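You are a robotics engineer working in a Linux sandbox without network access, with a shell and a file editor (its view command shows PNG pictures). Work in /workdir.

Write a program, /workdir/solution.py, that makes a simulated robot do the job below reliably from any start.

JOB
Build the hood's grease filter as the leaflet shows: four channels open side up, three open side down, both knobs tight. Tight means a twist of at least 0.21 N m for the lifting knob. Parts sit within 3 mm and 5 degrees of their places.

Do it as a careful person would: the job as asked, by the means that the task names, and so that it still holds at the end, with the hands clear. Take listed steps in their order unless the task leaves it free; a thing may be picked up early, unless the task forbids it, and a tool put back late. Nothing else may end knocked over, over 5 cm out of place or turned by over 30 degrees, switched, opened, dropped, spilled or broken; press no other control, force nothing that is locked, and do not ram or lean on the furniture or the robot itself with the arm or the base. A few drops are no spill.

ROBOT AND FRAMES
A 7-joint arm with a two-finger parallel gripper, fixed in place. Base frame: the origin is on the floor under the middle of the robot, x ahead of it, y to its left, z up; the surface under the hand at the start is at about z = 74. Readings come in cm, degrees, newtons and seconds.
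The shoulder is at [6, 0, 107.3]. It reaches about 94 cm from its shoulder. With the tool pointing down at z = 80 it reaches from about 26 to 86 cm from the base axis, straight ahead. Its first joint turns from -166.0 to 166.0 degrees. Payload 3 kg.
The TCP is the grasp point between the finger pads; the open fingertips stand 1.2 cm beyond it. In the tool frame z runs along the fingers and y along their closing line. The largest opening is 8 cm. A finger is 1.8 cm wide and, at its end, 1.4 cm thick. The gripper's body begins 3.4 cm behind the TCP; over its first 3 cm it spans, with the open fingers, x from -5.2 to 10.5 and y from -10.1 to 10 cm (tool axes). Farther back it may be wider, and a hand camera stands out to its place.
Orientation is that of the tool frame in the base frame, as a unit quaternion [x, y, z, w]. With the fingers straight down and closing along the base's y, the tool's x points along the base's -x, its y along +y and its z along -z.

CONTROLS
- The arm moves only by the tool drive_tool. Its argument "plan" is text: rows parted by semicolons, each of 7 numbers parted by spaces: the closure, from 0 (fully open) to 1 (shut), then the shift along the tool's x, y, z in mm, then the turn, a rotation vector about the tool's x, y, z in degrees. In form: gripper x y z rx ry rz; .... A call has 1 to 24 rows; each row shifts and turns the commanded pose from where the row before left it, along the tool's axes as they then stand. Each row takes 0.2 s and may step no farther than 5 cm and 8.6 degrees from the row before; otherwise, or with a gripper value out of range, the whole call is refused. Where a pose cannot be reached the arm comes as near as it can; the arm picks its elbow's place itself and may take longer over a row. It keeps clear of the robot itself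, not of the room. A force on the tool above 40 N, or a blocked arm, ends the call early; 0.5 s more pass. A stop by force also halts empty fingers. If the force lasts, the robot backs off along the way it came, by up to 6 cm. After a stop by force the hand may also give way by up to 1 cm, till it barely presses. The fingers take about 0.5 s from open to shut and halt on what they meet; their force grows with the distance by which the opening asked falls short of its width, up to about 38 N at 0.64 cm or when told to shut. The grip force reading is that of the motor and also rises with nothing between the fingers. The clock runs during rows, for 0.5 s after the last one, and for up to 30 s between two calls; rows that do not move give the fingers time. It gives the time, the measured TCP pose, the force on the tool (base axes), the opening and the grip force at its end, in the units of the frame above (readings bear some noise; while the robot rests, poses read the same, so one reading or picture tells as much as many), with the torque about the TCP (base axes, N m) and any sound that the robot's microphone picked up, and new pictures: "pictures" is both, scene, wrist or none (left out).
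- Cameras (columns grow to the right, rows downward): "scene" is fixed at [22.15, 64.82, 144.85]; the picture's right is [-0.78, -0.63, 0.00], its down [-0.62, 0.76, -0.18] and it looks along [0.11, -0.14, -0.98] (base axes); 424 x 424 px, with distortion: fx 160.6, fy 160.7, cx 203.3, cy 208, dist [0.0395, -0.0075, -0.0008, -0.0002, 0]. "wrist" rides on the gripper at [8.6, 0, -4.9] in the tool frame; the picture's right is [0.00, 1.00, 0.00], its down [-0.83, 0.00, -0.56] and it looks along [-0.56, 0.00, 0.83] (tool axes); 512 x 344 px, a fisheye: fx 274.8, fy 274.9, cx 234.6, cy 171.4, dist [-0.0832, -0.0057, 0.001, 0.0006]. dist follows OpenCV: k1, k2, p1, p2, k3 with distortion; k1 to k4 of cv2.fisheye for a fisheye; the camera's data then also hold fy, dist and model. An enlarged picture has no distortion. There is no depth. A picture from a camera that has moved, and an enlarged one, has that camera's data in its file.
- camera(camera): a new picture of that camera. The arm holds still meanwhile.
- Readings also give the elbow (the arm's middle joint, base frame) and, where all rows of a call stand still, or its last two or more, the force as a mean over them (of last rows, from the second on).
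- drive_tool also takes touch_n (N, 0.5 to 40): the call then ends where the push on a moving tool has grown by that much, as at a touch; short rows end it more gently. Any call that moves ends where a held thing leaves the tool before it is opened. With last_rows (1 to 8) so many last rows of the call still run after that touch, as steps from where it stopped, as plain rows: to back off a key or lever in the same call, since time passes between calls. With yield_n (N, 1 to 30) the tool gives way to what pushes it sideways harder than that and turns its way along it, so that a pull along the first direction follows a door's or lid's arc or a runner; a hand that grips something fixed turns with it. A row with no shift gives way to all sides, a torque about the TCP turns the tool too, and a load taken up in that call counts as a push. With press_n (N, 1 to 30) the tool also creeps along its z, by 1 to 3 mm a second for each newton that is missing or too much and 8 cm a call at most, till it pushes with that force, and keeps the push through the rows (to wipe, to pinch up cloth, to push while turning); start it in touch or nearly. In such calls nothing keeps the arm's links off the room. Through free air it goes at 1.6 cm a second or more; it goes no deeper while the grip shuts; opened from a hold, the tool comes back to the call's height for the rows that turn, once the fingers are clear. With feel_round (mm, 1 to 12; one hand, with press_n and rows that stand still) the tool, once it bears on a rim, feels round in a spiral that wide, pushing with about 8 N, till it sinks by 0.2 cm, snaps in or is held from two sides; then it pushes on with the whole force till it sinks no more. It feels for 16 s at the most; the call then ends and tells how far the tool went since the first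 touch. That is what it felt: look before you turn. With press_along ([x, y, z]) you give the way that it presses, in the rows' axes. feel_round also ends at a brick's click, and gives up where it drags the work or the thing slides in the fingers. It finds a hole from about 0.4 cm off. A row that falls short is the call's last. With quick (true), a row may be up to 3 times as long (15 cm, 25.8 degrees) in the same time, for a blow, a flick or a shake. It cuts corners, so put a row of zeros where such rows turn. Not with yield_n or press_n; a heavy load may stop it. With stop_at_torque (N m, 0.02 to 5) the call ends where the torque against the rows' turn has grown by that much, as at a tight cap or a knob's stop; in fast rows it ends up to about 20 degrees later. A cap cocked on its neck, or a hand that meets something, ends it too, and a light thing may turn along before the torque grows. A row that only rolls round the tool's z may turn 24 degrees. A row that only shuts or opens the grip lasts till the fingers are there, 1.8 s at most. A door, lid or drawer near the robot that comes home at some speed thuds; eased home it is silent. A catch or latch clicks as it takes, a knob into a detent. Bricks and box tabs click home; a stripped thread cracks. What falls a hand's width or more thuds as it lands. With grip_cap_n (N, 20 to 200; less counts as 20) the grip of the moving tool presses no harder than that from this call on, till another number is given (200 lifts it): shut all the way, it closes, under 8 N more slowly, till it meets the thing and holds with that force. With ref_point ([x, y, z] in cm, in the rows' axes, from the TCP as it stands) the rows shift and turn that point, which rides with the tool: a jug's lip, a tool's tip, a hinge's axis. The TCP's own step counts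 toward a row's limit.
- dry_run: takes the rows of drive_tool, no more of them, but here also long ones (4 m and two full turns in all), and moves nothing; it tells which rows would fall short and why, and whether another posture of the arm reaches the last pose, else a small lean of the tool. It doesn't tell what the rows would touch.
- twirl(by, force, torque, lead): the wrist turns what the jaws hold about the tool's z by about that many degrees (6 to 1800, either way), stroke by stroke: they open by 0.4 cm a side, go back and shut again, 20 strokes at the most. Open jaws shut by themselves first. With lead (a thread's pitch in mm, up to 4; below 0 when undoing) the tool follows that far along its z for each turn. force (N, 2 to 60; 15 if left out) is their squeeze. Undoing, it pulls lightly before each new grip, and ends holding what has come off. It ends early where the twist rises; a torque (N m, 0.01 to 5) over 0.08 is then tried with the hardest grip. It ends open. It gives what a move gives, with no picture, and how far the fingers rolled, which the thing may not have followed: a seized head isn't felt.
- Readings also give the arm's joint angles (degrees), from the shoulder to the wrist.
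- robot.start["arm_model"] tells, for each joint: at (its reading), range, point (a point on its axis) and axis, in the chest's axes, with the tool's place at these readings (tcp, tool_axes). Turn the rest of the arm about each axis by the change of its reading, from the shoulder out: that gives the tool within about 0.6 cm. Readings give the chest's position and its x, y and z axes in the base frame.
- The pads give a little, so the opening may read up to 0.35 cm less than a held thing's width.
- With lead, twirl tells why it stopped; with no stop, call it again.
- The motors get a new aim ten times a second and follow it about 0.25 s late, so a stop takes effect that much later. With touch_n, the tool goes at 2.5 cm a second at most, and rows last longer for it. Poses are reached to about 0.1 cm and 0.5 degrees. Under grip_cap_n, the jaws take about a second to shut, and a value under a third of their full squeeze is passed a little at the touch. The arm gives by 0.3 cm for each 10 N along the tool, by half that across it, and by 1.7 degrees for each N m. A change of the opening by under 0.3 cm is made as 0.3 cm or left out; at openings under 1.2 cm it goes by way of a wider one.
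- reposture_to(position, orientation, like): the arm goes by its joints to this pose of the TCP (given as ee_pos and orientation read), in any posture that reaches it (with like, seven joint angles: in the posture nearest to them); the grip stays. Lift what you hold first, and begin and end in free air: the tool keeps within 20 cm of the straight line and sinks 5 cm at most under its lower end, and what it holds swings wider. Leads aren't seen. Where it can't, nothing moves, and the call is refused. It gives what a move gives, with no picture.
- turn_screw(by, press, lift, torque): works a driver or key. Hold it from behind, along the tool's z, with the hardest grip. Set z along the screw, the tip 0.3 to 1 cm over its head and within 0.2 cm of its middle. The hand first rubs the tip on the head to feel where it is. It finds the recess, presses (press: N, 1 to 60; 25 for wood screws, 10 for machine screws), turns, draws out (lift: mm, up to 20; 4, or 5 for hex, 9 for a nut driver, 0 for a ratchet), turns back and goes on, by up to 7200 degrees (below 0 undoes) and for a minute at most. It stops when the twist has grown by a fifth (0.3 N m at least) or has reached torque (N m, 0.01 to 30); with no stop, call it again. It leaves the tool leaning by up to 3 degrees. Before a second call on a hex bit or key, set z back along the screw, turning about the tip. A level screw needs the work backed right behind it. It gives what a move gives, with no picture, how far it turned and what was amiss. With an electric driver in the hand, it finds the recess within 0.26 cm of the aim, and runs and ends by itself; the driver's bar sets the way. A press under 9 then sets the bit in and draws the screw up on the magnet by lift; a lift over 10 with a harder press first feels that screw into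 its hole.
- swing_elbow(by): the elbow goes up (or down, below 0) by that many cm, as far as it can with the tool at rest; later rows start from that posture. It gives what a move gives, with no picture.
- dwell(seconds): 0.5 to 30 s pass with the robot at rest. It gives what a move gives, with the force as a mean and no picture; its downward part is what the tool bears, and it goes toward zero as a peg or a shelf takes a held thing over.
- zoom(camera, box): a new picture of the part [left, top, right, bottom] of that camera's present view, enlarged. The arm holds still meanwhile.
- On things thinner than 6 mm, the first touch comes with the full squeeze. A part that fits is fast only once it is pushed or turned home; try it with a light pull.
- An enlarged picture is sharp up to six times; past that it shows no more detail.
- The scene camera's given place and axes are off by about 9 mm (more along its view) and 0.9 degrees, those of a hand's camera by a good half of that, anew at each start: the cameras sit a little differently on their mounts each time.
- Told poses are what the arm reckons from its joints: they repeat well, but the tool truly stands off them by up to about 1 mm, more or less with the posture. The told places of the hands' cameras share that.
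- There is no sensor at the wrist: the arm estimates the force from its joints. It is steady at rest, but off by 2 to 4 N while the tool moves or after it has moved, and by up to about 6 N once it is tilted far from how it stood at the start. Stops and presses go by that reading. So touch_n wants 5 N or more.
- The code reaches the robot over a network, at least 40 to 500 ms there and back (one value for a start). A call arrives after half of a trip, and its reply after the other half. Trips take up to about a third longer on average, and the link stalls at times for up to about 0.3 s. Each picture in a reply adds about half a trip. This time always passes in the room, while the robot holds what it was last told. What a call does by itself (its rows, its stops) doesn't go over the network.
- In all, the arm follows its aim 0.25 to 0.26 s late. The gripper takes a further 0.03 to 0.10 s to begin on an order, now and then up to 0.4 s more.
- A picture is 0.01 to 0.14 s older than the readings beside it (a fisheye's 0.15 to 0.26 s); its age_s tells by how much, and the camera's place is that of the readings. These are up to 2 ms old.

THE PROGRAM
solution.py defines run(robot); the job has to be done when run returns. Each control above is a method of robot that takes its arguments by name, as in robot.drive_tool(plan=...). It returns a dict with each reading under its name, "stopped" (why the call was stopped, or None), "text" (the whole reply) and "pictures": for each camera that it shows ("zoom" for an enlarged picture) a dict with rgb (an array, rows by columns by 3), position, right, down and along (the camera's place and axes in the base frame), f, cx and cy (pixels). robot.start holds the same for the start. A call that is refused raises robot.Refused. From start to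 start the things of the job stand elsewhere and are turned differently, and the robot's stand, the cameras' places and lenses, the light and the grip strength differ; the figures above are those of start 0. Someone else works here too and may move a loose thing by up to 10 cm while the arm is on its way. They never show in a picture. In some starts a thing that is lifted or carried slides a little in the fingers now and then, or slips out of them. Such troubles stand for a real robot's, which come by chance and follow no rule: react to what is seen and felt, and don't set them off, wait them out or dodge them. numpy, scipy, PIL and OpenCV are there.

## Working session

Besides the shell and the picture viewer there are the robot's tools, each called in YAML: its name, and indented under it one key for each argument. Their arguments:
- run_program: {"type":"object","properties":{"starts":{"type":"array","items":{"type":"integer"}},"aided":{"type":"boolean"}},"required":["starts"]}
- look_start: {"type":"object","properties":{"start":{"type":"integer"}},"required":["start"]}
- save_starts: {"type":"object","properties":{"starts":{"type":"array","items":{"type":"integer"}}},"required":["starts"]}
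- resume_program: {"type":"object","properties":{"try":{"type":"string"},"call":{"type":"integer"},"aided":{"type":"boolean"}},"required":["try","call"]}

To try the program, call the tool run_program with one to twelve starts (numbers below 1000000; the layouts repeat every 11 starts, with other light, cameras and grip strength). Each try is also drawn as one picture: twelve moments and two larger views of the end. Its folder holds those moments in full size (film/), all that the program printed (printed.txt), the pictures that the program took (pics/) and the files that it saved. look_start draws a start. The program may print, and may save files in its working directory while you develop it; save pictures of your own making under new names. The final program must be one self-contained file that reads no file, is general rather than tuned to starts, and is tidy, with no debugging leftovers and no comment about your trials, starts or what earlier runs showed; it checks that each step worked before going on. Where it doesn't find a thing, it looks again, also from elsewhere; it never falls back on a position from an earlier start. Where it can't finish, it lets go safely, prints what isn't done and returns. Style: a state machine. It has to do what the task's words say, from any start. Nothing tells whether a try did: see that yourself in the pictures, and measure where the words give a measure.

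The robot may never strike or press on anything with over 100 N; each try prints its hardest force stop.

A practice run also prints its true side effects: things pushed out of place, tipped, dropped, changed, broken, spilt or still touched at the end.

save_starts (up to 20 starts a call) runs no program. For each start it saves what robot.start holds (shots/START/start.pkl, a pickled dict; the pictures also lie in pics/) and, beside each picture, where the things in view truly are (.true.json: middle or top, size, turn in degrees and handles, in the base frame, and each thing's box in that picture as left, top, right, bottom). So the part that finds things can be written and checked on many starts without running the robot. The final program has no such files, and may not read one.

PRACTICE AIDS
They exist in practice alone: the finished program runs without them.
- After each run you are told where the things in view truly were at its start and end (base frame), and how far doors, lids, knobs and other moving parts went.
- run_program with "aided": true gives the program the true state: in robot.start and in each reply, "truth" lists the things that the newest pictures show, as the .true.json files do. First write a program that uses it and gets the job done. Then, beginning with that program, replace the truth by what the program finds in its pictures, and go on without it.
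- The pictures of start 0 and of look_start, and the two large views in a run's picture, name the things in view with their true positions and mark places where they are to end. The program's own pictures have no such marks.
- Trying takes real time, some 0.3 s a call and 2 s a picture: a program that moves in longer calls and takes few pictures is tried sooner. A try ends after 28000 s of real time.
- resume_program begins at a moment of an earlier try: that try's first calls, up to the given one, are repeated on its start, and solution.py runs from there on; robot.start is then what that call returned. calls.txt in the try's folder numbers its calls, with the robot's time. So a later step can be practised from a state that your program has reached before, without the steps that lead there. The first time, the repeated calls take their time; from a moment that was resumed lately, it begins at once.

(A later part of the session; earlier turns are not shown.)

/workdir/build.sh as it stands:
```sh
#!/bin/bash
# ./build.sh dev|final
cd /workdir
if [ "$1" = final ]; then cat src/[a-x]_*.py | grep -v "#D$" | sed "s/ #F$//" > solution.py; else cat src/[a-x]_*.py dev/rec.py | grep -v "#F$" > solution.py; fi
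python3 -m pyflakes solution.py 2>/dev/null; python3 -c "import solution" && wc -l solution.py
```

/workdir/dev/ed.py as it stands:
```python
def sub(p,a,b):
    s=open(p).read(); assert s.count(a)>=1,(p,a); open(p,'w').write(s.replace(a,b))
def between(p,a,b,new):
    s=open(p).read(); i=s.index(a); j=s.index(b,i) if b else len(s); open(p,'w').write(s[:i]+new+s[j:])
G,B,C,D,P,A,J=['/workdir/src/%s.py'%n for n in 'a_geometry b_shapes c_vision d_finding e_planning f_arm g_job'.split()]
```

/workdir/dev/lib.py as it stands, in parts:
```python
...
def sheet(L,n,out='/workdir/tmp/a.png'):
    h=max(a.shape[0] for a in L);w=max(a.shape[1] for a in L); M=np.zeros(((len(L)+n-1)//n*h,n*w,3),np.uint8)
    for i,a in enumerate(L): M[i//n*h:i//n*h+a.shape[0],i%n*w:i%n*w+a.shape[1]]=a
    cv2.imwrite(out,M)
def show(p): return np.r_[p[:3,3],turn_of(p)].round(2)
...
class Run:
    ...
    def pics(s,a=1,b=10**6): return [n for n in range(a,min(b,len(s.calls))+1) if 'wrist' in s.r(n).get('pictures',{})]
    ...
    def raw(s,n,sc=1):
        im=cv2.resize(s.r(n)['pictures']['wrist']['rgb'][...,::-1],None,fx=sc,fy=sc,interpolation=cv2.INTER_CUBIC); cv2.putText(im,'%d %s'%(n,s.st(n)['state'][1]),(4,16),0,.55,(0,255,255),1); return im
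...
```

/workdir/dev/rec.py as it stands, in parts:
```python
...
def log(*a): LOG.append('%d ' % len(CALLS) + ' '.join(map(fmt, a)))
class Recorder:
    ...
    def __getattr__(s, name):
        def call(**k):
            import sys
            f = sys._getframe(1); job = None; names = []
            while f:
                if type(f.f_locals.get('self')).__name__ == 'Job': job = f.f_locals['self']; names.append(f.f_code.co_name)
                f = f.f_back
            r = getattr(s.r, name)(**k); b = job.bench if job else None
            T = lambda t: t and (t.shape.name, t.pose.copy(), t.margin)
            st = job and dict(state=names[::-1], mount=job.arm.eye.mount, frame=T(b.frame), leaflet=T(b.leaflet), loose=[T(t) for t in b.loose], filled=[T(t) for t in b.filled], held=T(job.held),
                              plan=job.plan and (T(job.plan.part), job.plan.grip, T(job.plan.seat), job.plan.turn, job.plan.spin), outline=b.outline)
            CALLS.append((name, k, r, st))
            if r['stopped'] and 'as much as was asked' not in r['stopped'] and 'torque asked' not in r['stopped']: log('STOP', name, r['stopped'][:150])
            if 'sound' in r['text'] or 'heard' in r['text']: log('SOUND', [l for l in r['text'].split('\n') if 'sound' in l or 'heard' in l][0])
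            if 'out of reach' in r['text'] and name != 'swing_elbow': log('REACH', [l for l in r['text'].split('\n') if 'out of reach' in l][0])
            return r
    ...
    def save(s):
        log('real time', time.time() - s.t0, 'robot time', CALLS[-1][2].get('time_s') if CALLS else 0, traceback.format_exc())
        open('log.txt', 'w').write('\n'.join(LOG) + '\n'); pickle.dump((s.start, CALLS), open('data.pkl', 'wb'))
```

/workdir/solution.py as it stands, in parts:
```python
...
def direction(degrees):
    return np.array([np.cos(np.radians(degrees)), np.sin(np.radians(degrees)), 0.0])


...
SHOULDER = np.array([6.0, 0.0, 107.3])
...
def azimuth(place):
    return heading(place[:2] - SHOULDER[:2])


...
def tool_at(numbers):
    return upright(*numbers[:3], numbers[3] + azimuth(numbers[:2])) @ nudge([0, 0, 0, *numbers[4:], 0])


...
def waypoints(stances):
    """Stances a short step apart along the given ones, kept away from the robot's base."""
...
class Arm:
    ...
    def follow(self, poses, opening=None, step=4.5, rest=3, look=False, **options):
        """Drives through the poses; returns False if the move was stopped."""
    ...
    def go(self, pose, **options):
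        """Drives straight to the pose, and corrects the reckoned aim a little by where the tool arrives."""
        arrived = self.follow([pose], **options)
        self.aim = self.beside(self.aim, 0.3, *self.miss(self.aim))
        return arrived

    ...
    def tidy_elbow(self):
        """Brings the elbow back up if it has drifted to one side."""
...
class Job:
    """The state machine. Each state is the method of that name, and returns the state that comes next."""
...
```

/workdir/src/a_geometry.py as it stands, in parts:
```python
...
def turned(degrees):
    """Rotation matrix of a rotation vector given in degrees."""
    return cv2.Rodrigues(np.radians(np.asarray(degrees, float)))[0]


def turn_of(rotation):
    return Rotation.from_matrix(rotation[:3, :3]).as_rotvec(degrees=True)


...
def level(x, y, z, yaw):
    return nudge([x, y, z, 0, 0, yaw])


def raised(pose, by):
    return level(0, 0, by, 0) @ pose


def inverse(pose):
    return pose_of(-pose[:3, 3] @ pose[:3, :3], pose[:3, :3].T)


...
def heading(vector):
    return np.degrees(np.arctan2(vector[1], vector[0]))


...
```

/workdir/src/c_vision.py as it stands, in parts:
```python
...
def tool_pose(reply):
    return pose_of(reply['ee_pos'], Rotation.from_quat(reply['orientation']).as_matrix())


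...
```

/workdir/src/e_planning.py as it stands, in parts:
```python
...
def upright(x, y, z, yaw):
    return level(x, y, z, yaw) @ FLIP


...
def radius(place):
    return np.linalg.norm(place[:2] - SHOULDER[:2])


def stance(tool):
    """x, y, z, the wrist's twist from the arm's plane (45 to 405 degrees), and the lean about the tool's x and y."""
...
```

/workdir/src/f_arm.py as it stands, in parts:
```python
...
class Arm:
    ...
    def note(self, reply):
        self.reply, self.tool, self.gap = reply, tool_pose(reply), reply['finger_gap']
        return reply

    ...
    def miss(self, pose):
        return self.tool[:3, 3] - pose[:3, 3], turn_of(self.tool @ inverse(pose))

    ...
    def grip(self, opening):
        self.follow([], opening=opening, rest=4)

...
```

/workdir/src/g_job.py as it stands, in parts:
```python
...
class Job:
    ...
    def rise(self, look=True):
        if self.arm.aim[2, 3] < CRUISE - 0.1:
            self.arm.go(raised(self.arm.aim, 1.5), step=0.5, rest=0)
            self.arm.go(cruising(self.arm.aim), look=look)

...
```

```bash
cd /workdir; ls runs/018_start32/film runs/018_start27/film; cat > tmp/q.py <<'E'
exec(open('/workdir/dev/lib.py').read())
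R=Run('018_start32')
for n in (348,349,350): print(R.r(n)['text'],'\n')
R=Run('018_start27')
for n in (376,): print(R.r(n)['text'],'\n')
for s in (24,25,26,29,30,31):
    R=Run('018_start%d'%s)
    for n,(nm,k,r,st) in enumerate(R.calls,1):
        if nm=='twirl' and R.calls[n-2][3]['state'][1]=='insert':
            p=R.r(n-1); print(s,n,p['ee_pos'],'r %.1f tw %.0f'%(radius(np.array(p['ee_pos'])),stance(tool_pose(p))[3]),p['joint angles'],'->',r['joint angles'],r['fingers rolled'],r['strokes'],r['stopped'])
E
python3 tmp/q.py
```

```text
runs/018_start27/film:
00_0s.png
01_211s.png
02_524s.png
03_1332s.png
04_2607s.png
05_3983s.png
06_4938s.png
07_6785s.png
08_9295s.png
09_12069s.png
10_13376s.png
11_14982s.png

runs/018_start32/film:
00_0s.png
01_196s.png
02_490s.png
03_1199s.png
04_2343s.png
05_3225s.png
06_4423s.png
07_5474s.png
08_7478s.png
09_10211s.png
10_11322s.png
11_13151s.png
time_s: 828.3
ee_pos: [21.39, 29.25, 81.28]
orientation: [0.79, -0.613, -0.003, 0.0]
wrist_force: [-0.6, 0.2, 0.0]
moment: [-0.28, -0.19, 0.21]
finger_gap: 2.88
grasp_force: 34.8
joint angles: [42.5, 2.8, 18.5, 167.7, -3.3, 9.5, -40.1]
elbow: [11.19, 8.29, 138.51]
joints allow a turn about the tool's z of: [160.0, -210.0]
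chest position: [0.0, 0.0, 107.3]
chest axes: [[1.0, 0.0, 0.0], [0.0, 1.0, 0.0], [0.0, 0.0, 1.0]]
stopped in row 9: the force on the tool changed by as much as was asked; the commanded pose now lies on the row's line, as far along as the tool got 

time_s: 850.4
ee_pos: [21.28, 29.2, 82.08]
orientation: [0.952, -0.307, -0.001, 0.001]
wrist_force: [-0.4, -0.4, -0.2]
mean force: [-0.42, -0.36, -0.22]
moment: [-0.11, 0.0, 0.03]
finger_gap: 0.0
grasp_force: 9.5
joint angles: [42.6, 0.6, 19.5, 168.1, -0.5, 11.4, -81.7]
elbow: [10.09, 7.5, 138.81]
chest position: [0.0, 0.0, 107.3]
chest axes: [[1.0, 0.0, 0.0], [0.0, 1.0, 0.0], [0.0, 0.0, 1.0]]
heard: thud
fingers rolled: 140.0
strokes: 2
stopped: the grip shut on nothing 

time_s: 851.3
ee_pos: [21.31, 29.28, 81.81]
orientation: [0.952, -0.307, 0.0, 0.001]
wrist_force: [-1.5, 0.3, -0.4]
moment: [-0.25, -0.13, -0.02]
finger_gap: 0.0
grasp_force: 0.1
joint angles: [42.4, 1.5, 19.2, 167.8, -2.3, 10.9, -80.4]
elbow: [10.49, 7.8, 138.71]
joints allow a turn about the tool's z of: [200.0, -130.0]
chest position: [-0.03, -0.02, 107.3]
chest axes: [[1.0, 0.0, 0.0003], [0.0, 1.0, 0.0002], [-0.0003, -0.0002, 1.0]]
stops so far: 1, the hardest at 123 N
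stopped in row 2: the force on the tool passed its limit at 123 N (the readings are from after the stop); the commanded pose is now the measured one 

time_s: 912.6
ee_pos: [20.49, 32.01, 81.14]
orientation: [0.754, 0.657, 0.001, -0.001]
wrist_force: [1.3, -0.7, 0.7]
moment: [0.06, 0.25, -0.03]
finger_gap: 2.9
grasp_force: 19.5
joint angles: [148.8, 23.8, -68.6, 158.7, 63.0, 24.9, 119.3]
elbow: [-3.31, 14.59, 135.0]
chest position: [-0.01, -0.01, 107.31]
chest axes: [[1.0, 0.0, 0.0], [0.0, 1.0, 0.0], [0.0, 0.0, 1.0]]
fingers rolled: 174.0
strokes: 10
stopped: the arm has no room for the strokes 

24 297 [48.33, 8.9, 81.36] r 43.3 tw 208 [44.1, 15.1, -28.0, 148.9, 21.8, 18.9, -43.2] -> [17.2, 13.4, -4.4, 149.7, 5.2, 16.8, -31.4] 720.0 6 None
24 324 [44.91, 30.09, 81.34] r 49.2 tw 211 [31.4, 19.4, 5.7, 138.2, -4.9, 23.0, -27.8] -> [33.2, 19.8, 3.9, 137.7, -3.5, 23.5, -28.1] 720.0 6 None
25 294 [26.39, 30.61, 81.39] r 36.8 tw 230 [21.1, 7.6, 30.8, 160.9, -17.6, 12.8, -37.5] -> [20.3, 8.0, 30.9, 161.2, -20.0, 11.6, -35.6] 720.0 6 None
25 320 [41.27, 46.11, 81.25] r 58.1 tw 234 [47.2, 29.4, 5.2, 120.0, -5.3, 31.1, -50.4] -> [69.3, 30.8, -16.1, 119.6, 16.6, 31.9, 114.9] 720.0 5 None
26 281 [39.49, 30.17, 81.26] r 45.1 tw 212 [50.4, 15.2, -7.3, 146.2, 6.7, 18.8, -37.4] -> [92.5, 22.6, -43.8, 144.5, 40.8, 23.7, 118.9] 720.0 5 None
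26 322 [24.36, 45.61, 81.26] r 49.2 tw 215 [66.3, 19.3, 1.6, 138.6, -0.7, 22.1, -35.0] -> [54.6, 19.8, 11.9, 138.8, -6.8, 21.8, -30.4] 720.0 6 None
29 299 [34.96, 34.19, 81.32] r 44.8 tw 219 [67.3, 15.3, -15.3, 146.6, 13.4, 19.0, -48.5] -> [92.8, 19.9, -37.3, 145.4, 33.0, 21.6, 118.6] 720.0 5 None
29 331 [24.77, 53.02, 81.85] r 56.2 tw 227 [61.6, 26.7, 8.5, 124.1, -7.1, 29.8, -42.6] -> [93.6, 28.8, -21.8, 123.8, 21.0, 30.4, 118.5] 720.0 5 None
30 313 [48.44, -1.74, 81.22] r 42.5 tw 216 [-5.8, 12.4, 3.0, 151.3, -1.1, 16.1, -35.6] -> [42.8, 17.8, -38.4, 149.4, 35.3, 19.4, 119.1] 720.0 5 None
30 343 [46.79, 19.74, 81.39] r 45.3 tw 219 [24.6, 15.1, 1.0, 145.8, -1.2, 19.2, -37.9] -> [67.5, 20.1, -36.1, 144.3, 31.9, 21.9, 119.1] 720.0 5 None
31 306 [49.46, 9.65, 81.15] r 44.5 tw 226 [9.8, 14.6, 2.4, 147.4, -1.6, 17.9, -45.1] -> [47.9, 18.1, -30.5, 146.3, 27.0, 19.7, 115.0] 720.0 5 None
31 334 [49.82, 31.22, 81.37] r 53.8 tw 233 [25.4, 24.5, 9.2, 129.5, -7.6, 26.0, -48.2] -> [56.4, 26.0, -19.2, 129.3, 18.8, 26.7, 113.9] 720.0 5 None
```

View /workdir/runs/018_start32/film.png

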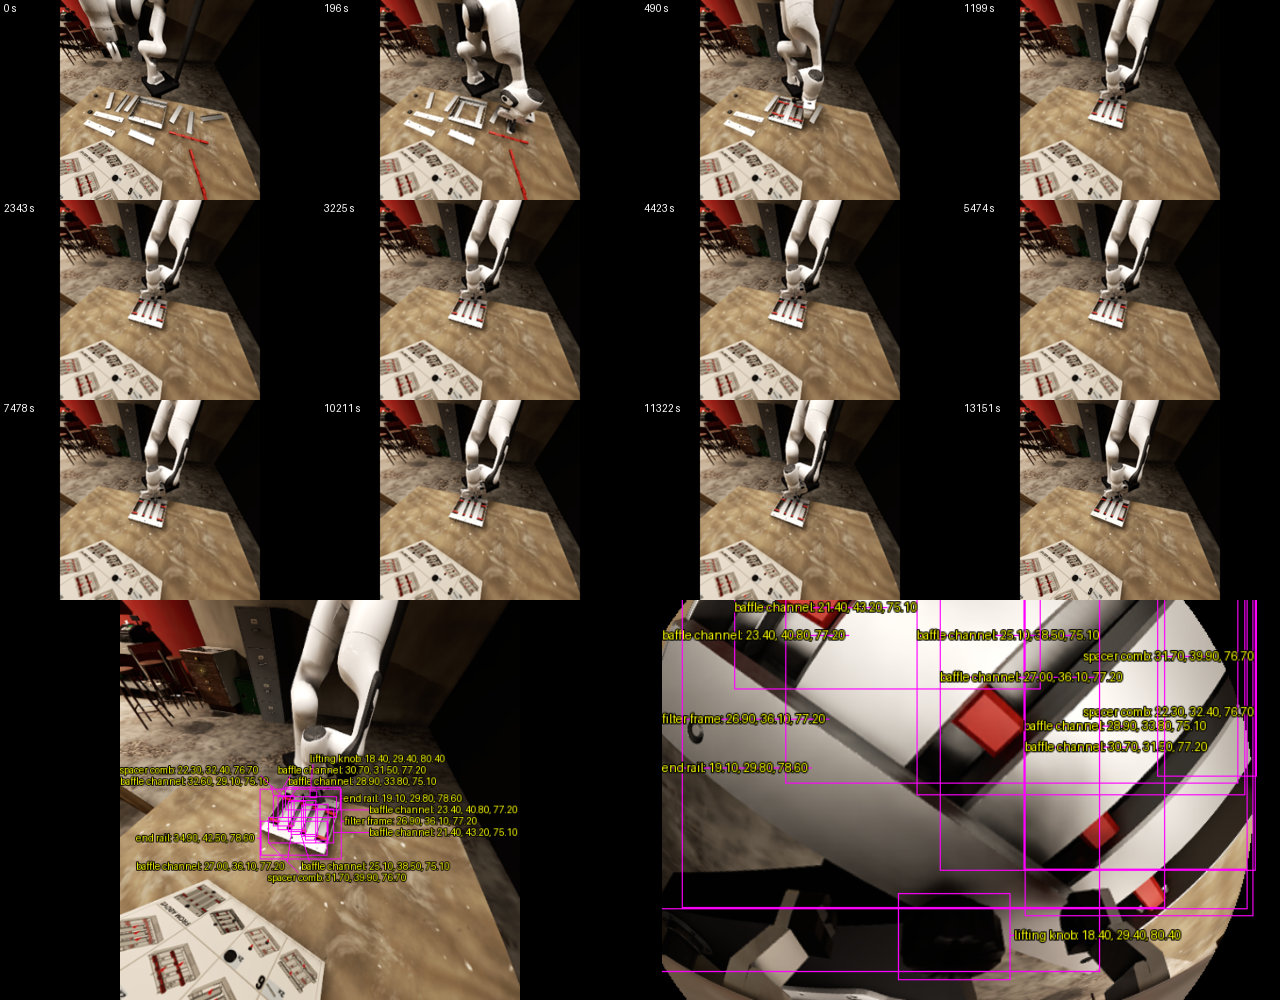

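```bash
cd /workdir; grep -n -E "calibrated|^3[2-6][0-9] " runs/018_start32/log.txt | cut -c1-220 | head -50; cat > tmp/q.py <<'E'
exec(open('/workdir/dev/lib.py').read())
R=Run('018_start32')
print(show(R.st(348)['frame'][1]), R.pics(330,500))
L=[R.raw(n,1) for n in R.pics(336,800)[:6]]
sheet(L,3)
E
python3 tmp/q.py
```

```text
3:18 calibrated [29.48 36.74 74.00 0.00 0.00 -46.39] 9 d[-0.44 0.19 -0.12 -0.18 -0.06 -0.26] [0.85 0.85 0.77 0.76 0.77 0.86 0.86 0.85 0.86]
193:325 inserted end rail [0.00 10.10 4.10] 0.10 d[-0.03 -0.01 -0.10 -0.16 -0.04 0.22] [-0.90 -0.20 -0.40]
194:326 == VERIFY 10
195:328 verify d[-0.01 0.02 0.16 -0.35 -0.15 -0.26] 0.20 0.71
196:328 == CHOOSE 11
197:329 == PICK 11
198:330 again lifting knob d[0.02 0.11 0.00 0.00 0.00 0.00] 0.11
199:333 again lifting knob d[0.01 -0.02 0.00 0.00 0.00 0.00] 0.05
200:336 gripped 2.93 34.80 d[0.02 0.02 0.01 0.22 -0.06 -0.27]
201:338 held d[0.02 0.02 0.05 0.22 -0.06 -0.27] 0.93
202:338 == CARRY 11
203:339 held d[0.02 0.02 0.03 0.22 -0.06 -0.27] 0.88
204:340 held d[0.02 0.02 0.05 0.22 -0.06 -0.27] 0.82
205:340 frame d[0.04 0.10 0.00 0.00 0.00 0.13] [0.75 0.80]
206:340 == INSERT 11
207:348 inserted lifting knob [0.00 -10.80 5.00] 0.13 d[0.04 0.06 -0.63 0.01 -0.21 -0.05] [-0.60 0.20 0.00]
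208:348 == TIGHTEN 11
209:349 STOP twirl the grip shut on nothing
210:349 SOUND heard: thud
211:349 twirl 140.00 2 the grip shut on nothing [-0.11 0.00 0.03] [21.28 29.20 82.08] 850.40
212:350 STOP drive_tool stopped in row 2: the force on the tool passed its limit at 123 N (the readings are from after the stop); the commanded pose is now the measured one
213:351 STOP twirl the jaws are shut, and hold nothing
214:351 twirl 0.00 0 the jaws are shut, and hold nothing [-0.37 -0.09 0.02] [21.27 29.25 81.74] 853.40
215:352 STOP drive_tool stopped in row 3: the force on the tool passed its limit at 93 N (the readings are from after the stop); the commanded pose is now the measured one
216:353 STOP twirl the force on the tool passed its limit at 40 N (the readings are from after the stop); the commanded pose is now the measured one
217:353 twirl 0.00 0 the force on the tool passed its limit at 40 N (the readings are from after the stop); the commanded pose is now the measured one [-0.34 0.01 0.10] [21.33 29.36 81.73] 855.10
218:354 STOP drive_tool stopped in row 2: the force on the tool passed its limit at 60 N (the readings are from after the stop); the commanded pose is now the measured one
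219:355 STOP twirl the jaws are shut, and hold nothing
220:355 twirl 0.00 0 the jaws are shut, and hold nothing [-0.20 -0.05 0.04] [21.34 29.38 81.72] 858.20
221:356 STOP drive_tool stopped in row 3: the force on the tool passed its limit at 64 N (the readings are from after the stop); the commanded pose is now the measured one
222:357 STOP twirl the force on the tool passed its limit at 61 N (the readings are from after the stop); the commanded pose is now the measured one
223:357 twirl 0.00 0 the force on the tool passed its limit at 61 N (the readings are from after the stop); the commanded pose is now the measured one [-0.31 0.06 -0.05] [21.40 29.45 81.73] 859.80
224:358 STOP drive_tool stopped in row 3: the force on the tool passed its limit at 47 N (the readings are from after the stop); the commanded pose is now the measured one
225:359 STOP twirl the jaws are shut, and hold nothing
226:359 twirl 0.00 0 the jaws are shut, and hold nothing [-0.14 -0.05 -0.01] [21.43 29.55 81.71] 863.00
227:361 STOP twirl the jaws are shut, and hold nothing
228:361 twirl 0.00 0 the jaws are shut, and hold nothing [-0.21 -0.09 -0.02] [21.23 29.20 81.93] 866.50
229:362 STOP drive_tool stopped in row 2: the force on the tool passed its limit at 125 N (the readings are from after the stop); the commanded pose is now the measured one
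230:363 STOP twirl the jaws are shut, and hold nothing
231:363 twirl 0.00 0 the jaws are shut, and hold nothing [-0.13 -0.01 -0.03] [21.22 29.22 81.76] 869.60
232:364 STOP drive_tool stopped in row 3: the force on the tool passed its limit at 56 N (the readings are from after the stop); the commanded pose is now the measured one
233:365 STOP twirl the jaws are shut, and hold nothing
234:365 twirl 0.00 0 the jaws are shut, and hold nothing [-0.05 0.07 -0.03] [21.20 29.23 81.74] 872.70
235:366 STOP drive_tool stopped in row 2: the force on the tool passed its limit at 48 N (the readings are from after the stop); the commanded pose is now the measured one
236:367 STOP twirl the jaws are shut, and hold nothing
237:367 twirl 0.00 0 the jaws are shut, and hold nothing [-0.22 0.00 0.01] [21.19 29.25 81.73] 875.70
238:368 STOP drive_tool stopped in row 2: the force on the tool passed its limit at 94 N (the readings are from after the stop); the commanded pose is now the measured one
239:369 STOP twirl the jaws are shut, and hold nothing
240:369 twirl 0.00 0 the jaws are shut, and hold nothing [-0.30 0.15 -0.11] [21.26 29.35 81.72] 879.20
[ 29.21  36.8   74.     0.     0.   -45.94] [330, 333, 338, 339, 340, 474, 475, 476, 477, 478, 480, 482, 487, 488, 489]
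```

```bash
cd /workdir; ./build.sh dev >/dev/null; cat >> solution.py <<'E'

def run(robot):
    robot = Recorder(robot); self = job = Job(robot); arm = job.arm
    try:
        az = azimuth(np.array([21.4, 29.3]))
        def at(r, z, tw): return tool_at(np.r_[SHOULDER[:2] + r * direction(az)[:2], z, tw, 0, 0])
        arm.follow(list(map(tool_at, waypoints([stance(arm.aim), stance(at(36, 90, 220))]))), 5.0)
        for r in (33.1, 31):
            arm.tidy_elbow()
            arm.go(at(r, 90, 220)); arm.go(at(r, 82, 220), step=0.5, touch_n=7)
            log('R', r, arm.reply['joint angles'], (at(r, 82, 220), arm.tool))
            for sign in (1, -1):
                d = robot.dry_run(plan='; '.join(['0.375 0 0 0 0 0 %d' % (20 * sign)] * 8))
                log('dry', sign, d['text'].replace('\n', ' | '), list(d))
            for tw in (260, 300, 340, 300, 220, 180, 140, 100, 60, 140, 220):
                arm.follow([at(r, 82, tw)], touch_n=10)
                log(tw, (at(r, 82, tw), arm.tool), arm.reply['joint angles'], arm.reply['time_s'], [l for l in arm.reply['text'].split('\n') if 'row' in l])
            arm.go(at(r, 90, 220))
    finally:
        robot.save()
E
sed -i "s/if r\['stopped'\] and/if r.get('stopped') and/" dev/rec.py solution.py
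```

```text
(no output)
```

run_program:
  starts: [32]

```text
start 32: the program crashed; ended at 11 s after 4 calls; force stops 0; side effects: none; picture: runs/019_start32/film.png
truly, at the start (base frame, cm): 
truly, at the end (base frame, cm): 
Traceback (most recent call last):
  File "solution.py", line 1381, in run
    log('dry', sign, d['text'].replace('\n', ' | '), list(d))
    ~~~^^^^^^^^^^^^^^^^^^^^^^^^^^^^^^^^^^^^^^^^^^^^^^^^^^^^^^
  File "solution.py", line 1345, in log
    def log(*a): LOG.append('%d ' % len(CALLS) + ' '.join(map(fmt, a)))
                                                 ~~~~~~~~^^^^^^^^^^^^^
  File "solution.py", line 1342, in fmt
    if isinstance(v, (np.ndarray, list)): return '[' + ' '.join('%.2f' % a for a in np.ravel(v)) + ']'
                                                       ~~~~~~~~^^^^^^^^^^^^^^^^^^^^^^^^^^^^^^^^^
  File "solution.py", line 1342, in <genexpr>
    if isinstance(v, (np.ndarray, list)): return '[' + ' '.join('%.2f' % a for a in np.ravel(v)) + ']'
                                                                ~~~~~~~^~~
TypeError: must be real number, not numpy.str_
```

```bash
cd /workdir; sed -i "s/, list(d))/, str(list(d)))/; s/arm.reply\['time_s'\], \[l for l in arm.reply\['text'\].split('\\\\n') if 'row' in l\])/arm.reply['time_s'], str([l for l in arm.reply['text'].split('\\\\n') if 'row' in l]))/" solution.py; tail -12 solution.py
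```

```text
            arm.tidy_elbow()
            arm.go(at(r, 90, 220)); arm.go(at(r, 82, 220), step=0.5, touch_n=7)
            log('R', r, arm.reply['joint angles'], (at(r, 82, 220), arm.tool))
            for sign in (1, -1):
                d = robot.dry_run(plan='; '.join(['0.375 0 0 0 0 0 %d' % (20 * sign)] * 8))
                log('dry', sign, d['text'].replace('\n', ' | '), str(list(d)))
            for tw in (260, 300, 340, 300, 220, 180, 140, 100, 60, 140, 220):
                arm.follow([at(r, 82, tw)], touch_n=10)
                log(tw, (at(r, 82, tw), arm.tool), arm.reply['joint angles'], arm.reply['time_s'], str([l for l in arm.reply['text'].split('\n') if 'row' in l]))
            arm.go(at(r, 90, 220))
    finally:
        robot.save()
```

run_program:
  starts: [32]
  aided: true

```text
start 32: the program ran to its end; ended at 77 s after 33 calls; force stops 0; side effects: none; picture: runs/020_start32/film.png
truly, at the start (base frame, cm): 
truly, at the end (base frame, cm):
```

```bash
cd /workdir; cat $(ls -d runs/*_start32 | tail -1)/log.txt | cut -c1-900
```

```text
3 R 33.10 [75.50 1.00 -13.00 168.00 0.80 10.80 -40.60] d[0.05 -0.02 0.04 0.18 -0.14 -0.07]
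4 dry 1 every row is in reach ['stopped', 'text', 'every row is in reach', 'truth', 'pictures']
5 dry -1 every row is in reach ['stopped', 'text', 'every row is in reach', 'truth', 'pictures']
6 260 d[0.06 -0.01 0.07 -0.11 0.04 0.09] [72.60 1.10 -10.10 167.80 1.20 11.20 -80.90] 13.40 []
7 300 d[0.03 0.02 0.06 -0.11 -0.00 0.21] [69.90 1.10 -7.50 167.80 0.60 11.30 -120.30] 15.60 []
8 340 d[0.00 0.04 0.05 -0.11 -0.04 -0.03] [67.20 1.00 -5.00 167.90 0.00 11.20 -160.00] 18.00 []
9 300 d[0.05 0.03 0.06 -0.11 -0.12 0.21] [67.20 1.10 -4.90 167.80 0.40 11.30 -120.20] 20.40 []
10 220 d[0.02 -0.05 0.05 -0.07 -0.09 0.18] [67.30 1.10 -4.90 167.80 1.20 11.10 -40.80] 23.80 []
11 180 d[-0.02 -0.07 0.06 0.04 0.16 0.17] [67.50 1.10 -5.20 167.70 0.60 11.30 -0.50] 26.00 []
12 140 d[-0.12 -0.04 0.05 -0.02 0.11 0.01] [67.60 1.10 -5.30 167.80 0.80 11.20 39.30] 28.20 []
13 100 d[-0.03 0.01 0.05 0.00 0.00 -0.01] [67.90 1.00 -5.50 167.90 0.30 11.10 79.80] 30.60 []
14 60 d[-0.00 0.05 0.06 -0.06 -0.10 0.07] [68.60 1.10 -6.20 167.80 0.30 11.20 119.90] 32.90 []
15 140 d[-0.03 -0.00 0.04 -0.02 0.11 -0.10] [63.80 1.00 -1.50 167.80 0.70 11.20 39.30] 36.10 []
16 220 d[-0.03 -0.01 0.04 -0.18 0.14 0.09] [59.40 1.00 2.80 167.70 -0.30 11.60 -39.70] 39.30 []
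19 R 31 [63.30 -1.40 -1.10 171.40 -0.40 10.00 -39.70] d[-0.04 -0.02 0.02 0.00 -0.00 0.09]
20 dry 1 every row is in reach ['stopped', 'text', 'every row is in reach', 'truth', 'pictures']
21 dry -1 every row is in reach ['stopped', 'text', 'every row is in reach', 'truth', 'pictures']
22 260 d[-0.01 -0.04 0.01 0.00 0.00 -0.02] [64.40 -1.40 -2.20 171.40 -0.40 10.00 -79.70] 49.50 []
23 300 d[0.03 -0.04 0.01 0.00 -0.00 0.21] [65.50 -1.40 -3.30 171.40 -0.40 10.00 -119.60] 51.70 []
24 340 d[0.05 -0.01 0.00 0.00 0.00 -0.03] [66.60 -1.40 -4.50 171.40 -0.60 10.00 -159.60] 54.10 []
25 300 d[0.03 -0.04 0.01 0.00 0.00 -0.02] [63.80 -1.40 -1.60 171.40 -0.30 10.00 -119.80] 56.50 []
26 220 d[-0.03 -0.04 0.00 0.00 -0.00 0.09] [58.40 -1.40 4.00 171.40 0.40 10.00 -40.10] 59.90 []
27 180 d[-0.06 0.02 -0.01 0.10 0.06 0.17] [55.70 -1.50 6.90 171.40 0.50 10.10 -0.10] 62.10 []
28 140 d[-0.03 0.03 -0.02 0.25 -0.07 0.01] [52.90 -1.50 9.70 171.40 0.60 10.20 39.70] 64.30 []
29 100 d[0.02 0.03 0.00 0.21 -0.15 0.22] [50.10 -1.50 12.60 171.40 0.80 10.30 79.80] 66.70 []
30 60 d[0.02 -0.00 -0.03 0.25 -0.27 -0.24] [47.50 -1.60 15.50 171.30 1.60 10.50 118.90] 69.00 []
31 140 d[-0.02 0.05 0.05 0.11 0.02 0.01] [50.30 -1.30 12.40 171.40 1.30 10.00 39.10] 72.20 []
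32 220 d[-0.03 -0.01 0.03 -0.09 0.07 0.18] [53.10 -1.40 9.70 171.40 1.70 10.10 -41.00] 75.40 []
33 real time 44.13 robot time 77.00 NoneType: None
```

```bash
cd /workdir; grep -v -E "twirl|STOP drive" runs/018_start32/log.txt | sed -n '205,250p' | cut -c1-200; cat > tmp/q.py <<'E'
exec(open('/workdir/dev/lib.py').read())
R=Run('018_start32')
L=[R.raw(n,1) for n in (339,340,474,475,476,477)]
sheet(L,3)
for n in range(349,480,8): print(n,R.r(n)['ee_pos'],R.r(n)['finger_gap'],R.r(n)['joint angles'])
E
python3 tmp/q.py
```

```text
340 frame d[0.04 0.10 0.00 0.00 0.00 0.13] [0.75 0.80]
340 == INSERT 11
348 inserted lifting knob [0.00 -10.80 5.00] 0.13 d[0.04 0.06 -0.63 0.01 -0.21 -0.05] [-0.60 0.20 0.00]
348 == TIGHTEN 11
349 SOUND heard: thud
466 SETBACK The knob does not get tight.
468 == RETAKE 11
470 SETBACK The fingers met something over the lifting knob.
472 == SURVEY 11
478 parts 0.83  rail[39.  47.1]0.35  knob[72.  12.3]0.15
478 == CHOOSE 11
478 == PICK 11
480 again lifting knob d[-0.14 0.08 0.00 0.00 0.00 0.00] 0.13
482 again lifting knob d[0.02 0.02 0.00 0.00 0.00 0.00] 0.09
485 gripped 2.86 35.10 d[0.02 0.00 0.05 -0.10 0.06 -0.00]
487 held d[0.02 0.00 0.03 -0.10 0.06 -0.00] 0.92
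487 == CARRY 11
488 held d[0.02 0.00 0.02 -0.10 0.06 -0.00] 0.89
489 held d[0.02 0.00 0.04 -0.10 0.06 -0.00] 0.82
489 frame d[0.02 0.13 0.00 0.00 0.00 0.25] [0.72 0.78]
489 == INSERT 11
493 inserted lifting knob [0.00 -10.80 5.00] 0.08 d[0.01 0.02 -0.58 -0.10 -0.06 0.18] [-0.70 0.90 0.20]
493 == TIGHTEN 11
609 SETBACK The knob does not get tight.
610 REACH out of reach, approached as far as the arm can: row 1 (row 1: the arm would meet the robot's body; short by 0.5 cm and 0.0 degrees)
611 REACH out of reach, approached as far as the arm can: row 1 (row 1: the arm would meet the robot's body; short by 3.4 cm and 0.0 degrees)
611 == RETAKE 11
612 REACH out of reach, approached as far as the arm can: row 1 (row 1: the arm would meet the robot's body; short by 3.4 cm and 1.0 degrees)
613 REACH out of reach, approached as far as the arm can: row 1 (row 1: the arm would meet the robot's body; short by 2.0 cm and 1.0 degrees)
614 REACH out of reach, approached as far as the arm can: row 1 (row 1: the arm would meet the robot's body; short by 2.0 cm and 1.0 degrees)
615 REACH out of reach, approached as far as the arm can: row 1 (row 1: the arm would meet the robot's body; short by 2.0 cm and 1.0 degrees)
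616 REACH out of reach, approached as far as the arm can: row 1 (row 1: the arm would meet the robot's body; short by 2.0 cm and 1.0 degrees)
617 REACH out of reach, approached as far as the arm can: row 1 (row 1: the arm would meet the robot's body; short by 2.0 cm and 1.0 degrees)
618 REACH out of reach, approached as far as the arm can: row 1 (row 1: the arm would meet the robot's body; short by 2.0 cm and 1.0 degrees)
619 REACH out of reach, approached as far as the arm can: row 1 (row 1: the arm would meet the robot's body; short by 2.0 cm and 1.0 degrees)
620 REACH out of reach, approached as far as the arm can: row 1 (row 1: the arm would meet the robot's body; short by 2.0 cm and 1.0 degrees)
621 == TIGHTEN 11
741 SETBACK The knob does not get tight.
742 REACH out of reach, approached as far as the arm can: row 1 (row 1: the arm would meet the robot's body; short by 0.5 cm and 0.0 degrees)
743 REACH out of reach, approached as far as the arm can: row 1 (row 1: the arm would meet the robot's body; short by 3.3 cm and 0.0 degrees)
743 == RETAKE 11
744 REACH out of reach, approached as far as the arm can: row 1 (row 1: the arm would meet the robot's body; short by 3.3 cm and 1.0 degrees)
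745 REACH out of reach, approached as far as the arm can: row 1 (row 1: the arm would meet the robot's body; short by 2.0 cm and 1.0 degrees)
746 REACH out of reach, approached as far as the arm can: row 1 (row 1: the arm would meet the robot's body; short by 2.0 cm and 1.0 degrees)
747 REACH out of reach, approached as far as the arm can: row 1 (row 1: the arm would meet the robot's body; short by 2.0 cm and 1.0 degrees)
748 REACH out of reach, approached as far as the arm can: row 1 (row 1: the arm would meet the robot's body; short by 2.0 cm and 1.0 degrees)
349 [21.28, 29.2, 82.08] 0.0 [42.6, 0.6, 19.5, 168.1, -0.5, 11.4, -81.7]
357 [21.4, 29.45, 81.73] 0.0 [40.6, 1.8, 20.7, 167.6, -4.0, 10.5, -79.0]
365 [21.2, 29.23, 81.74] 0.0 [38.6, 1.6, 22.7, 168.1, -4.8, 10.3, -78.3]
373 [21.36, 29.54, 81.72] 0.0 [35.7, 2.0, 25.3, 167.7, -6.0, 10.2, -77.5]
381 [21.46, 29.71, 81.82] 0.07 [32.7, 2.1, 28.1, 167.4, -6.9, 10.3, -76.7]
389 [21.47, 29.88, 81.71] 0.07 [30.2, 2.6, 30.1, 167.1, -9.4, 10.2, -74.7]
397 [21.48, 29.96, 81.73] 0.07 [27.7, 2.8, 32.4, 166.9, -10.1, 10.2, -74.3]
405 [21.36, 30.0, 81.83] 0.07 [24.2, 2.6, 35.9, 167.2, -11.0, 9.8, -73.5]
413 [21.46, 30.08, 81.83] 0.07 [22.5, 2.8, 37.3, 167.1, -11.6, 9.6, -73.2]
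421 [21.48, 30.12, 81.82] 0.07 [21.7, 2.9, 38.0, 166.9, -12.5, 9.8, -72.3]
429 [21.45, 30.12, 81.73] 0.07 [21.1, 3.3, 38.1, 166.8, -14.9, 9.9, -70.4]
437 [21.51, 30.19, 81.7] 0.04 [19.3, 3.5, 39.7, 166.6, -14.6, 10.1, -70.7]
445 [21.5, 30.2, 81.82] 0.07 [17.5, 3.3, 41.6, 166.6, -14.5, 10.2, -70.7]
453 [21.51, 30.2, 81.84] 0.07 [15.7, 3.4, 43.2, 166.7, -15.3, 10.1, -70.2]
461 [21.44, 30.09, 81.71] 0.07 [14.8, 3.6, 43.9, 166.5, -15.9, 10.7, -69.8]
469 [21.36, 29.27, 84.03] 0.07 [17.4, -6.1, 49.6, 168.0, 16.3, 16.7, -93.0]
477 [10.51, 35.63, 102.98] 7.96 [30.8, -46.8, 49.4, 153.2, 37.0, 66.5, -30.0]
```

View /workdir/tmp/a.png

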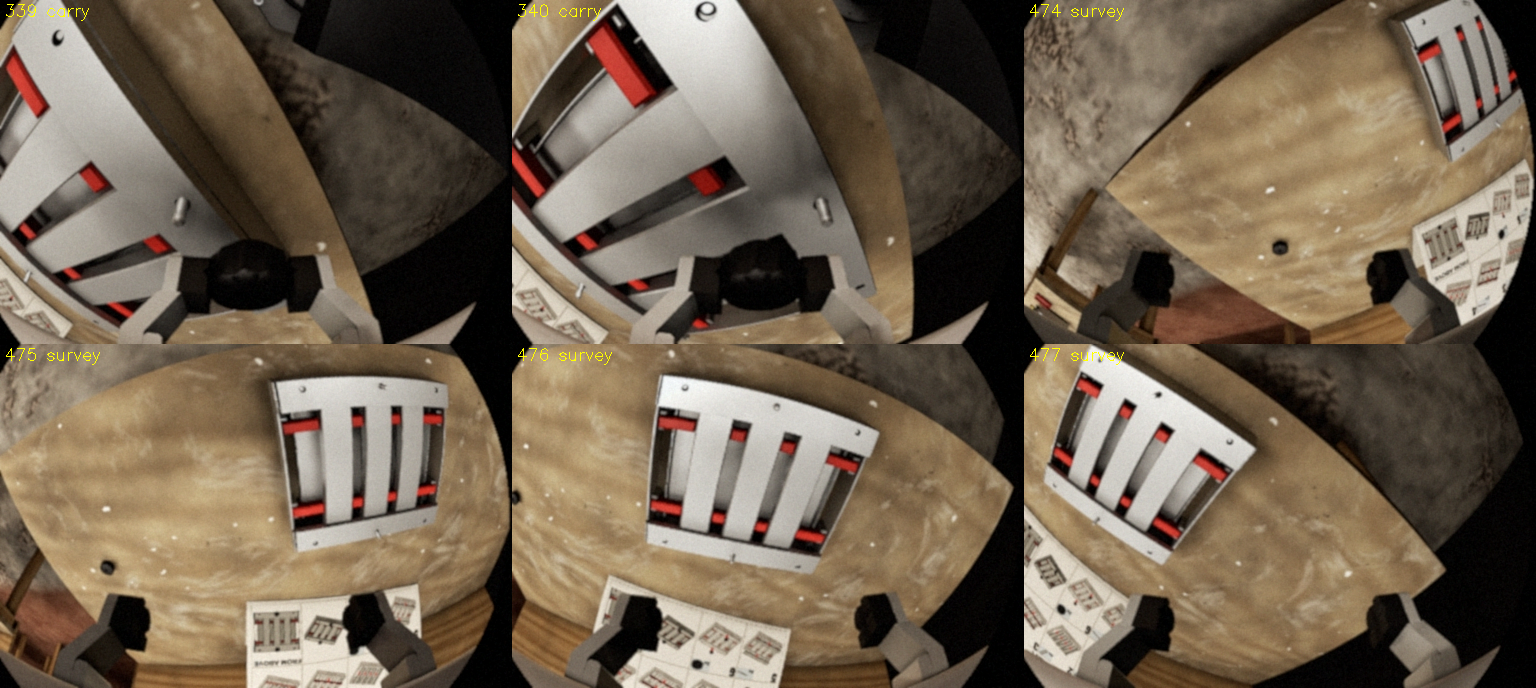

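```bash
cd /workdir; cat > tmp/e.py <<'E'
exec(open('/workdir/dev/ed.py').read())
between(A,'    def follow(self','    def go(self','''    def drive(self, rows, opening=None, look=False, **options):
        """Runs rows of shifts (mm) and turns along the tool's axes; returns False if they were stopped."""
        self.opening = self.opening if opening is None else opening
        for first in range(0, len(rows), 24):
            if look and first + 24 >= len(rows):
                options['pictures'] = 'wrist'
            plan = '; '.join(' '.join(f'{value:.3f}' for value in (1 - self.opening / 8, *row))
                             for row in rows[first:first + 24])
            if self.note(self.robot.drive_tool(plan=plan, **options))['stopped']:
                self.aim = self.tool
                return False
        return True

    def arrive(self, pose):
        """Takes the pose for the motors' aim, unless the tool has fallen short of it."""
        shift, turn = self.miss(pose)
        self.aim = self.tool if np.linalg.norm(shift) > 0.3 or np.linalg.norm(turn) > 1.5 else pose

    def follow(self, poses, opening=None, step=4.5, rest=3, **options):
        """Drives through the poses; returns False if the move was stopped."""
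        rows, last = [], self.aim
        for pose in poses:
            shift, turn = pose[:3, 3] - last[:3, 3], turn_of(inverse(last) @ pose)
            count = int(max(1, np.ceil(np.linalg.norm(shift) / step), np.ceil(np.linalg.norm(turn) / 8)))
            rows += [[*(10 * shift / count @ last[:3, :3] @ turned(turn * k / count)), *(turn / count)]
                     for k in range(count)]
            last = pose
        if done := self.drive(rows + [[0] * 6] * rest, opening, **options):
            self.arrive(last)
        return done

    def roll(self, by, step=23, **options):
        """Turns the tool about its own axis; returns False if the turn was stopped."""
        goal, count = self.aim @ level(0, 0, 0, by), int(abs(by) / step) + 1
        if done := self.drive([[0, 0, 0, 0, 0, by / count]] * count, **options):
            self.arrive(goal)
        return done

''')
E
python3 tmp/e.py; cat > tmp/s1.py <<'E'
def L(t): log(t, '%.0f' % stance(arm.tool)[3], arm.tool[:3, 3], arm.gap, arm.reply['grasp_force'], arm.reply['wrist_force'], arm.reply['moment'], arm.reply['joint angles'], arm.reply['time_s'], arm.reply['stopped'])
arm.aim = upright(*arm.tool[:3, 3], heading(arm.tool[:, 0])); place = np.r_[arm.tool[:2, 3], 80.8]
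arm.go(raised(arm.aim, -0.1), rest=0); L('push')
arm.roll(stance(arm.aim)[3] - 100, stop_at_torque=0.2); L('first')
for k in range(14):
    arm.grip(3.9); arm.roll(stance(arm.aim)[3] - 340)
    arm.go(tool_at(np.r_[place, 340, 0, 0]), step=0.3, rest=1, touch_n=7, look=k in (0, 5)); L('back')
    arm.follow([], opening=0, rest=5, grip_cap_n=20); L('shut')
    if abs(arm.gap - 2.9) > 0.2: break
    done = arm.roll(240, stop_at_torque=0.12); L('roll')
    if not done and k > 6: break
arm.grip(3.9); arm.roll(stance(arm.aim)[3] - 260); arm.go(tool_at(np.r_[place, 260, 0, 0]), step=0.3, rest=1, touch_n=7); L('back')
arm.follow([], opening=0, rest=5, grip_cap_n=200); L('shut')
for k in range(12): arm.roll(4, step=2.1); L('fine')
arm.grip(3.9); L('open'); job.rise()
E
python3 dev/mk.py 018_start32 348 tmp/s1.py
```

```text
['run', 'tighten'] 11 None [21.39, 29.25, 81.28]
```

resume_program:
  try: "018_start32"
  call: 348

```text
start 32: the program ran to its end; ended at 951 s after 71 calls; force stops 0; side effects: none; picture: runs/021_start32/film.png
truly, at the start (base frame, cm): 
truly, at the end (base frame, cm): filter frame middle [29.1, 36.7, 77.2], turned 134.0 degrees; baffle channel middle [31.3, 34.5, 75.1], turned -46.0 degrees; baffle channel middle [35.5, 30.3, 75.1], turned -46.0 degrees; baffle channel middle [27.1, 39.0, 75.1], turned 134.0 degrees; baffle channel middle [22.9, 43.3, 75.1], turned -46.0 degrees; baffle channel middle [33.3, 32.3, 77.2], turned -47.0 degrees; baffle channel middle [25.1, 41.1, 77.2], turned -46.0 degrees; baffle channel middle [29.1, 36.6, 77.2], turned 134.0 degrees; spacer comb middle [24.9, 32.5, 76.7], turned -46.0 degrees; end rail middle [36.4, 43.8, 78.6], turned -46.0 degrees; spacer comb middle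 [33.5, 40.9, 76.7], turned -46.0 degrees; end rail middle [21.9, 29.8, 78.6], turned 134.0 degrees; lifting knob middle [21.4, 29.2, 80.0], turned 179.0 degrees; lifting knob middle [71.8, 12.4, 74.9], turned -108.0 degrees
```

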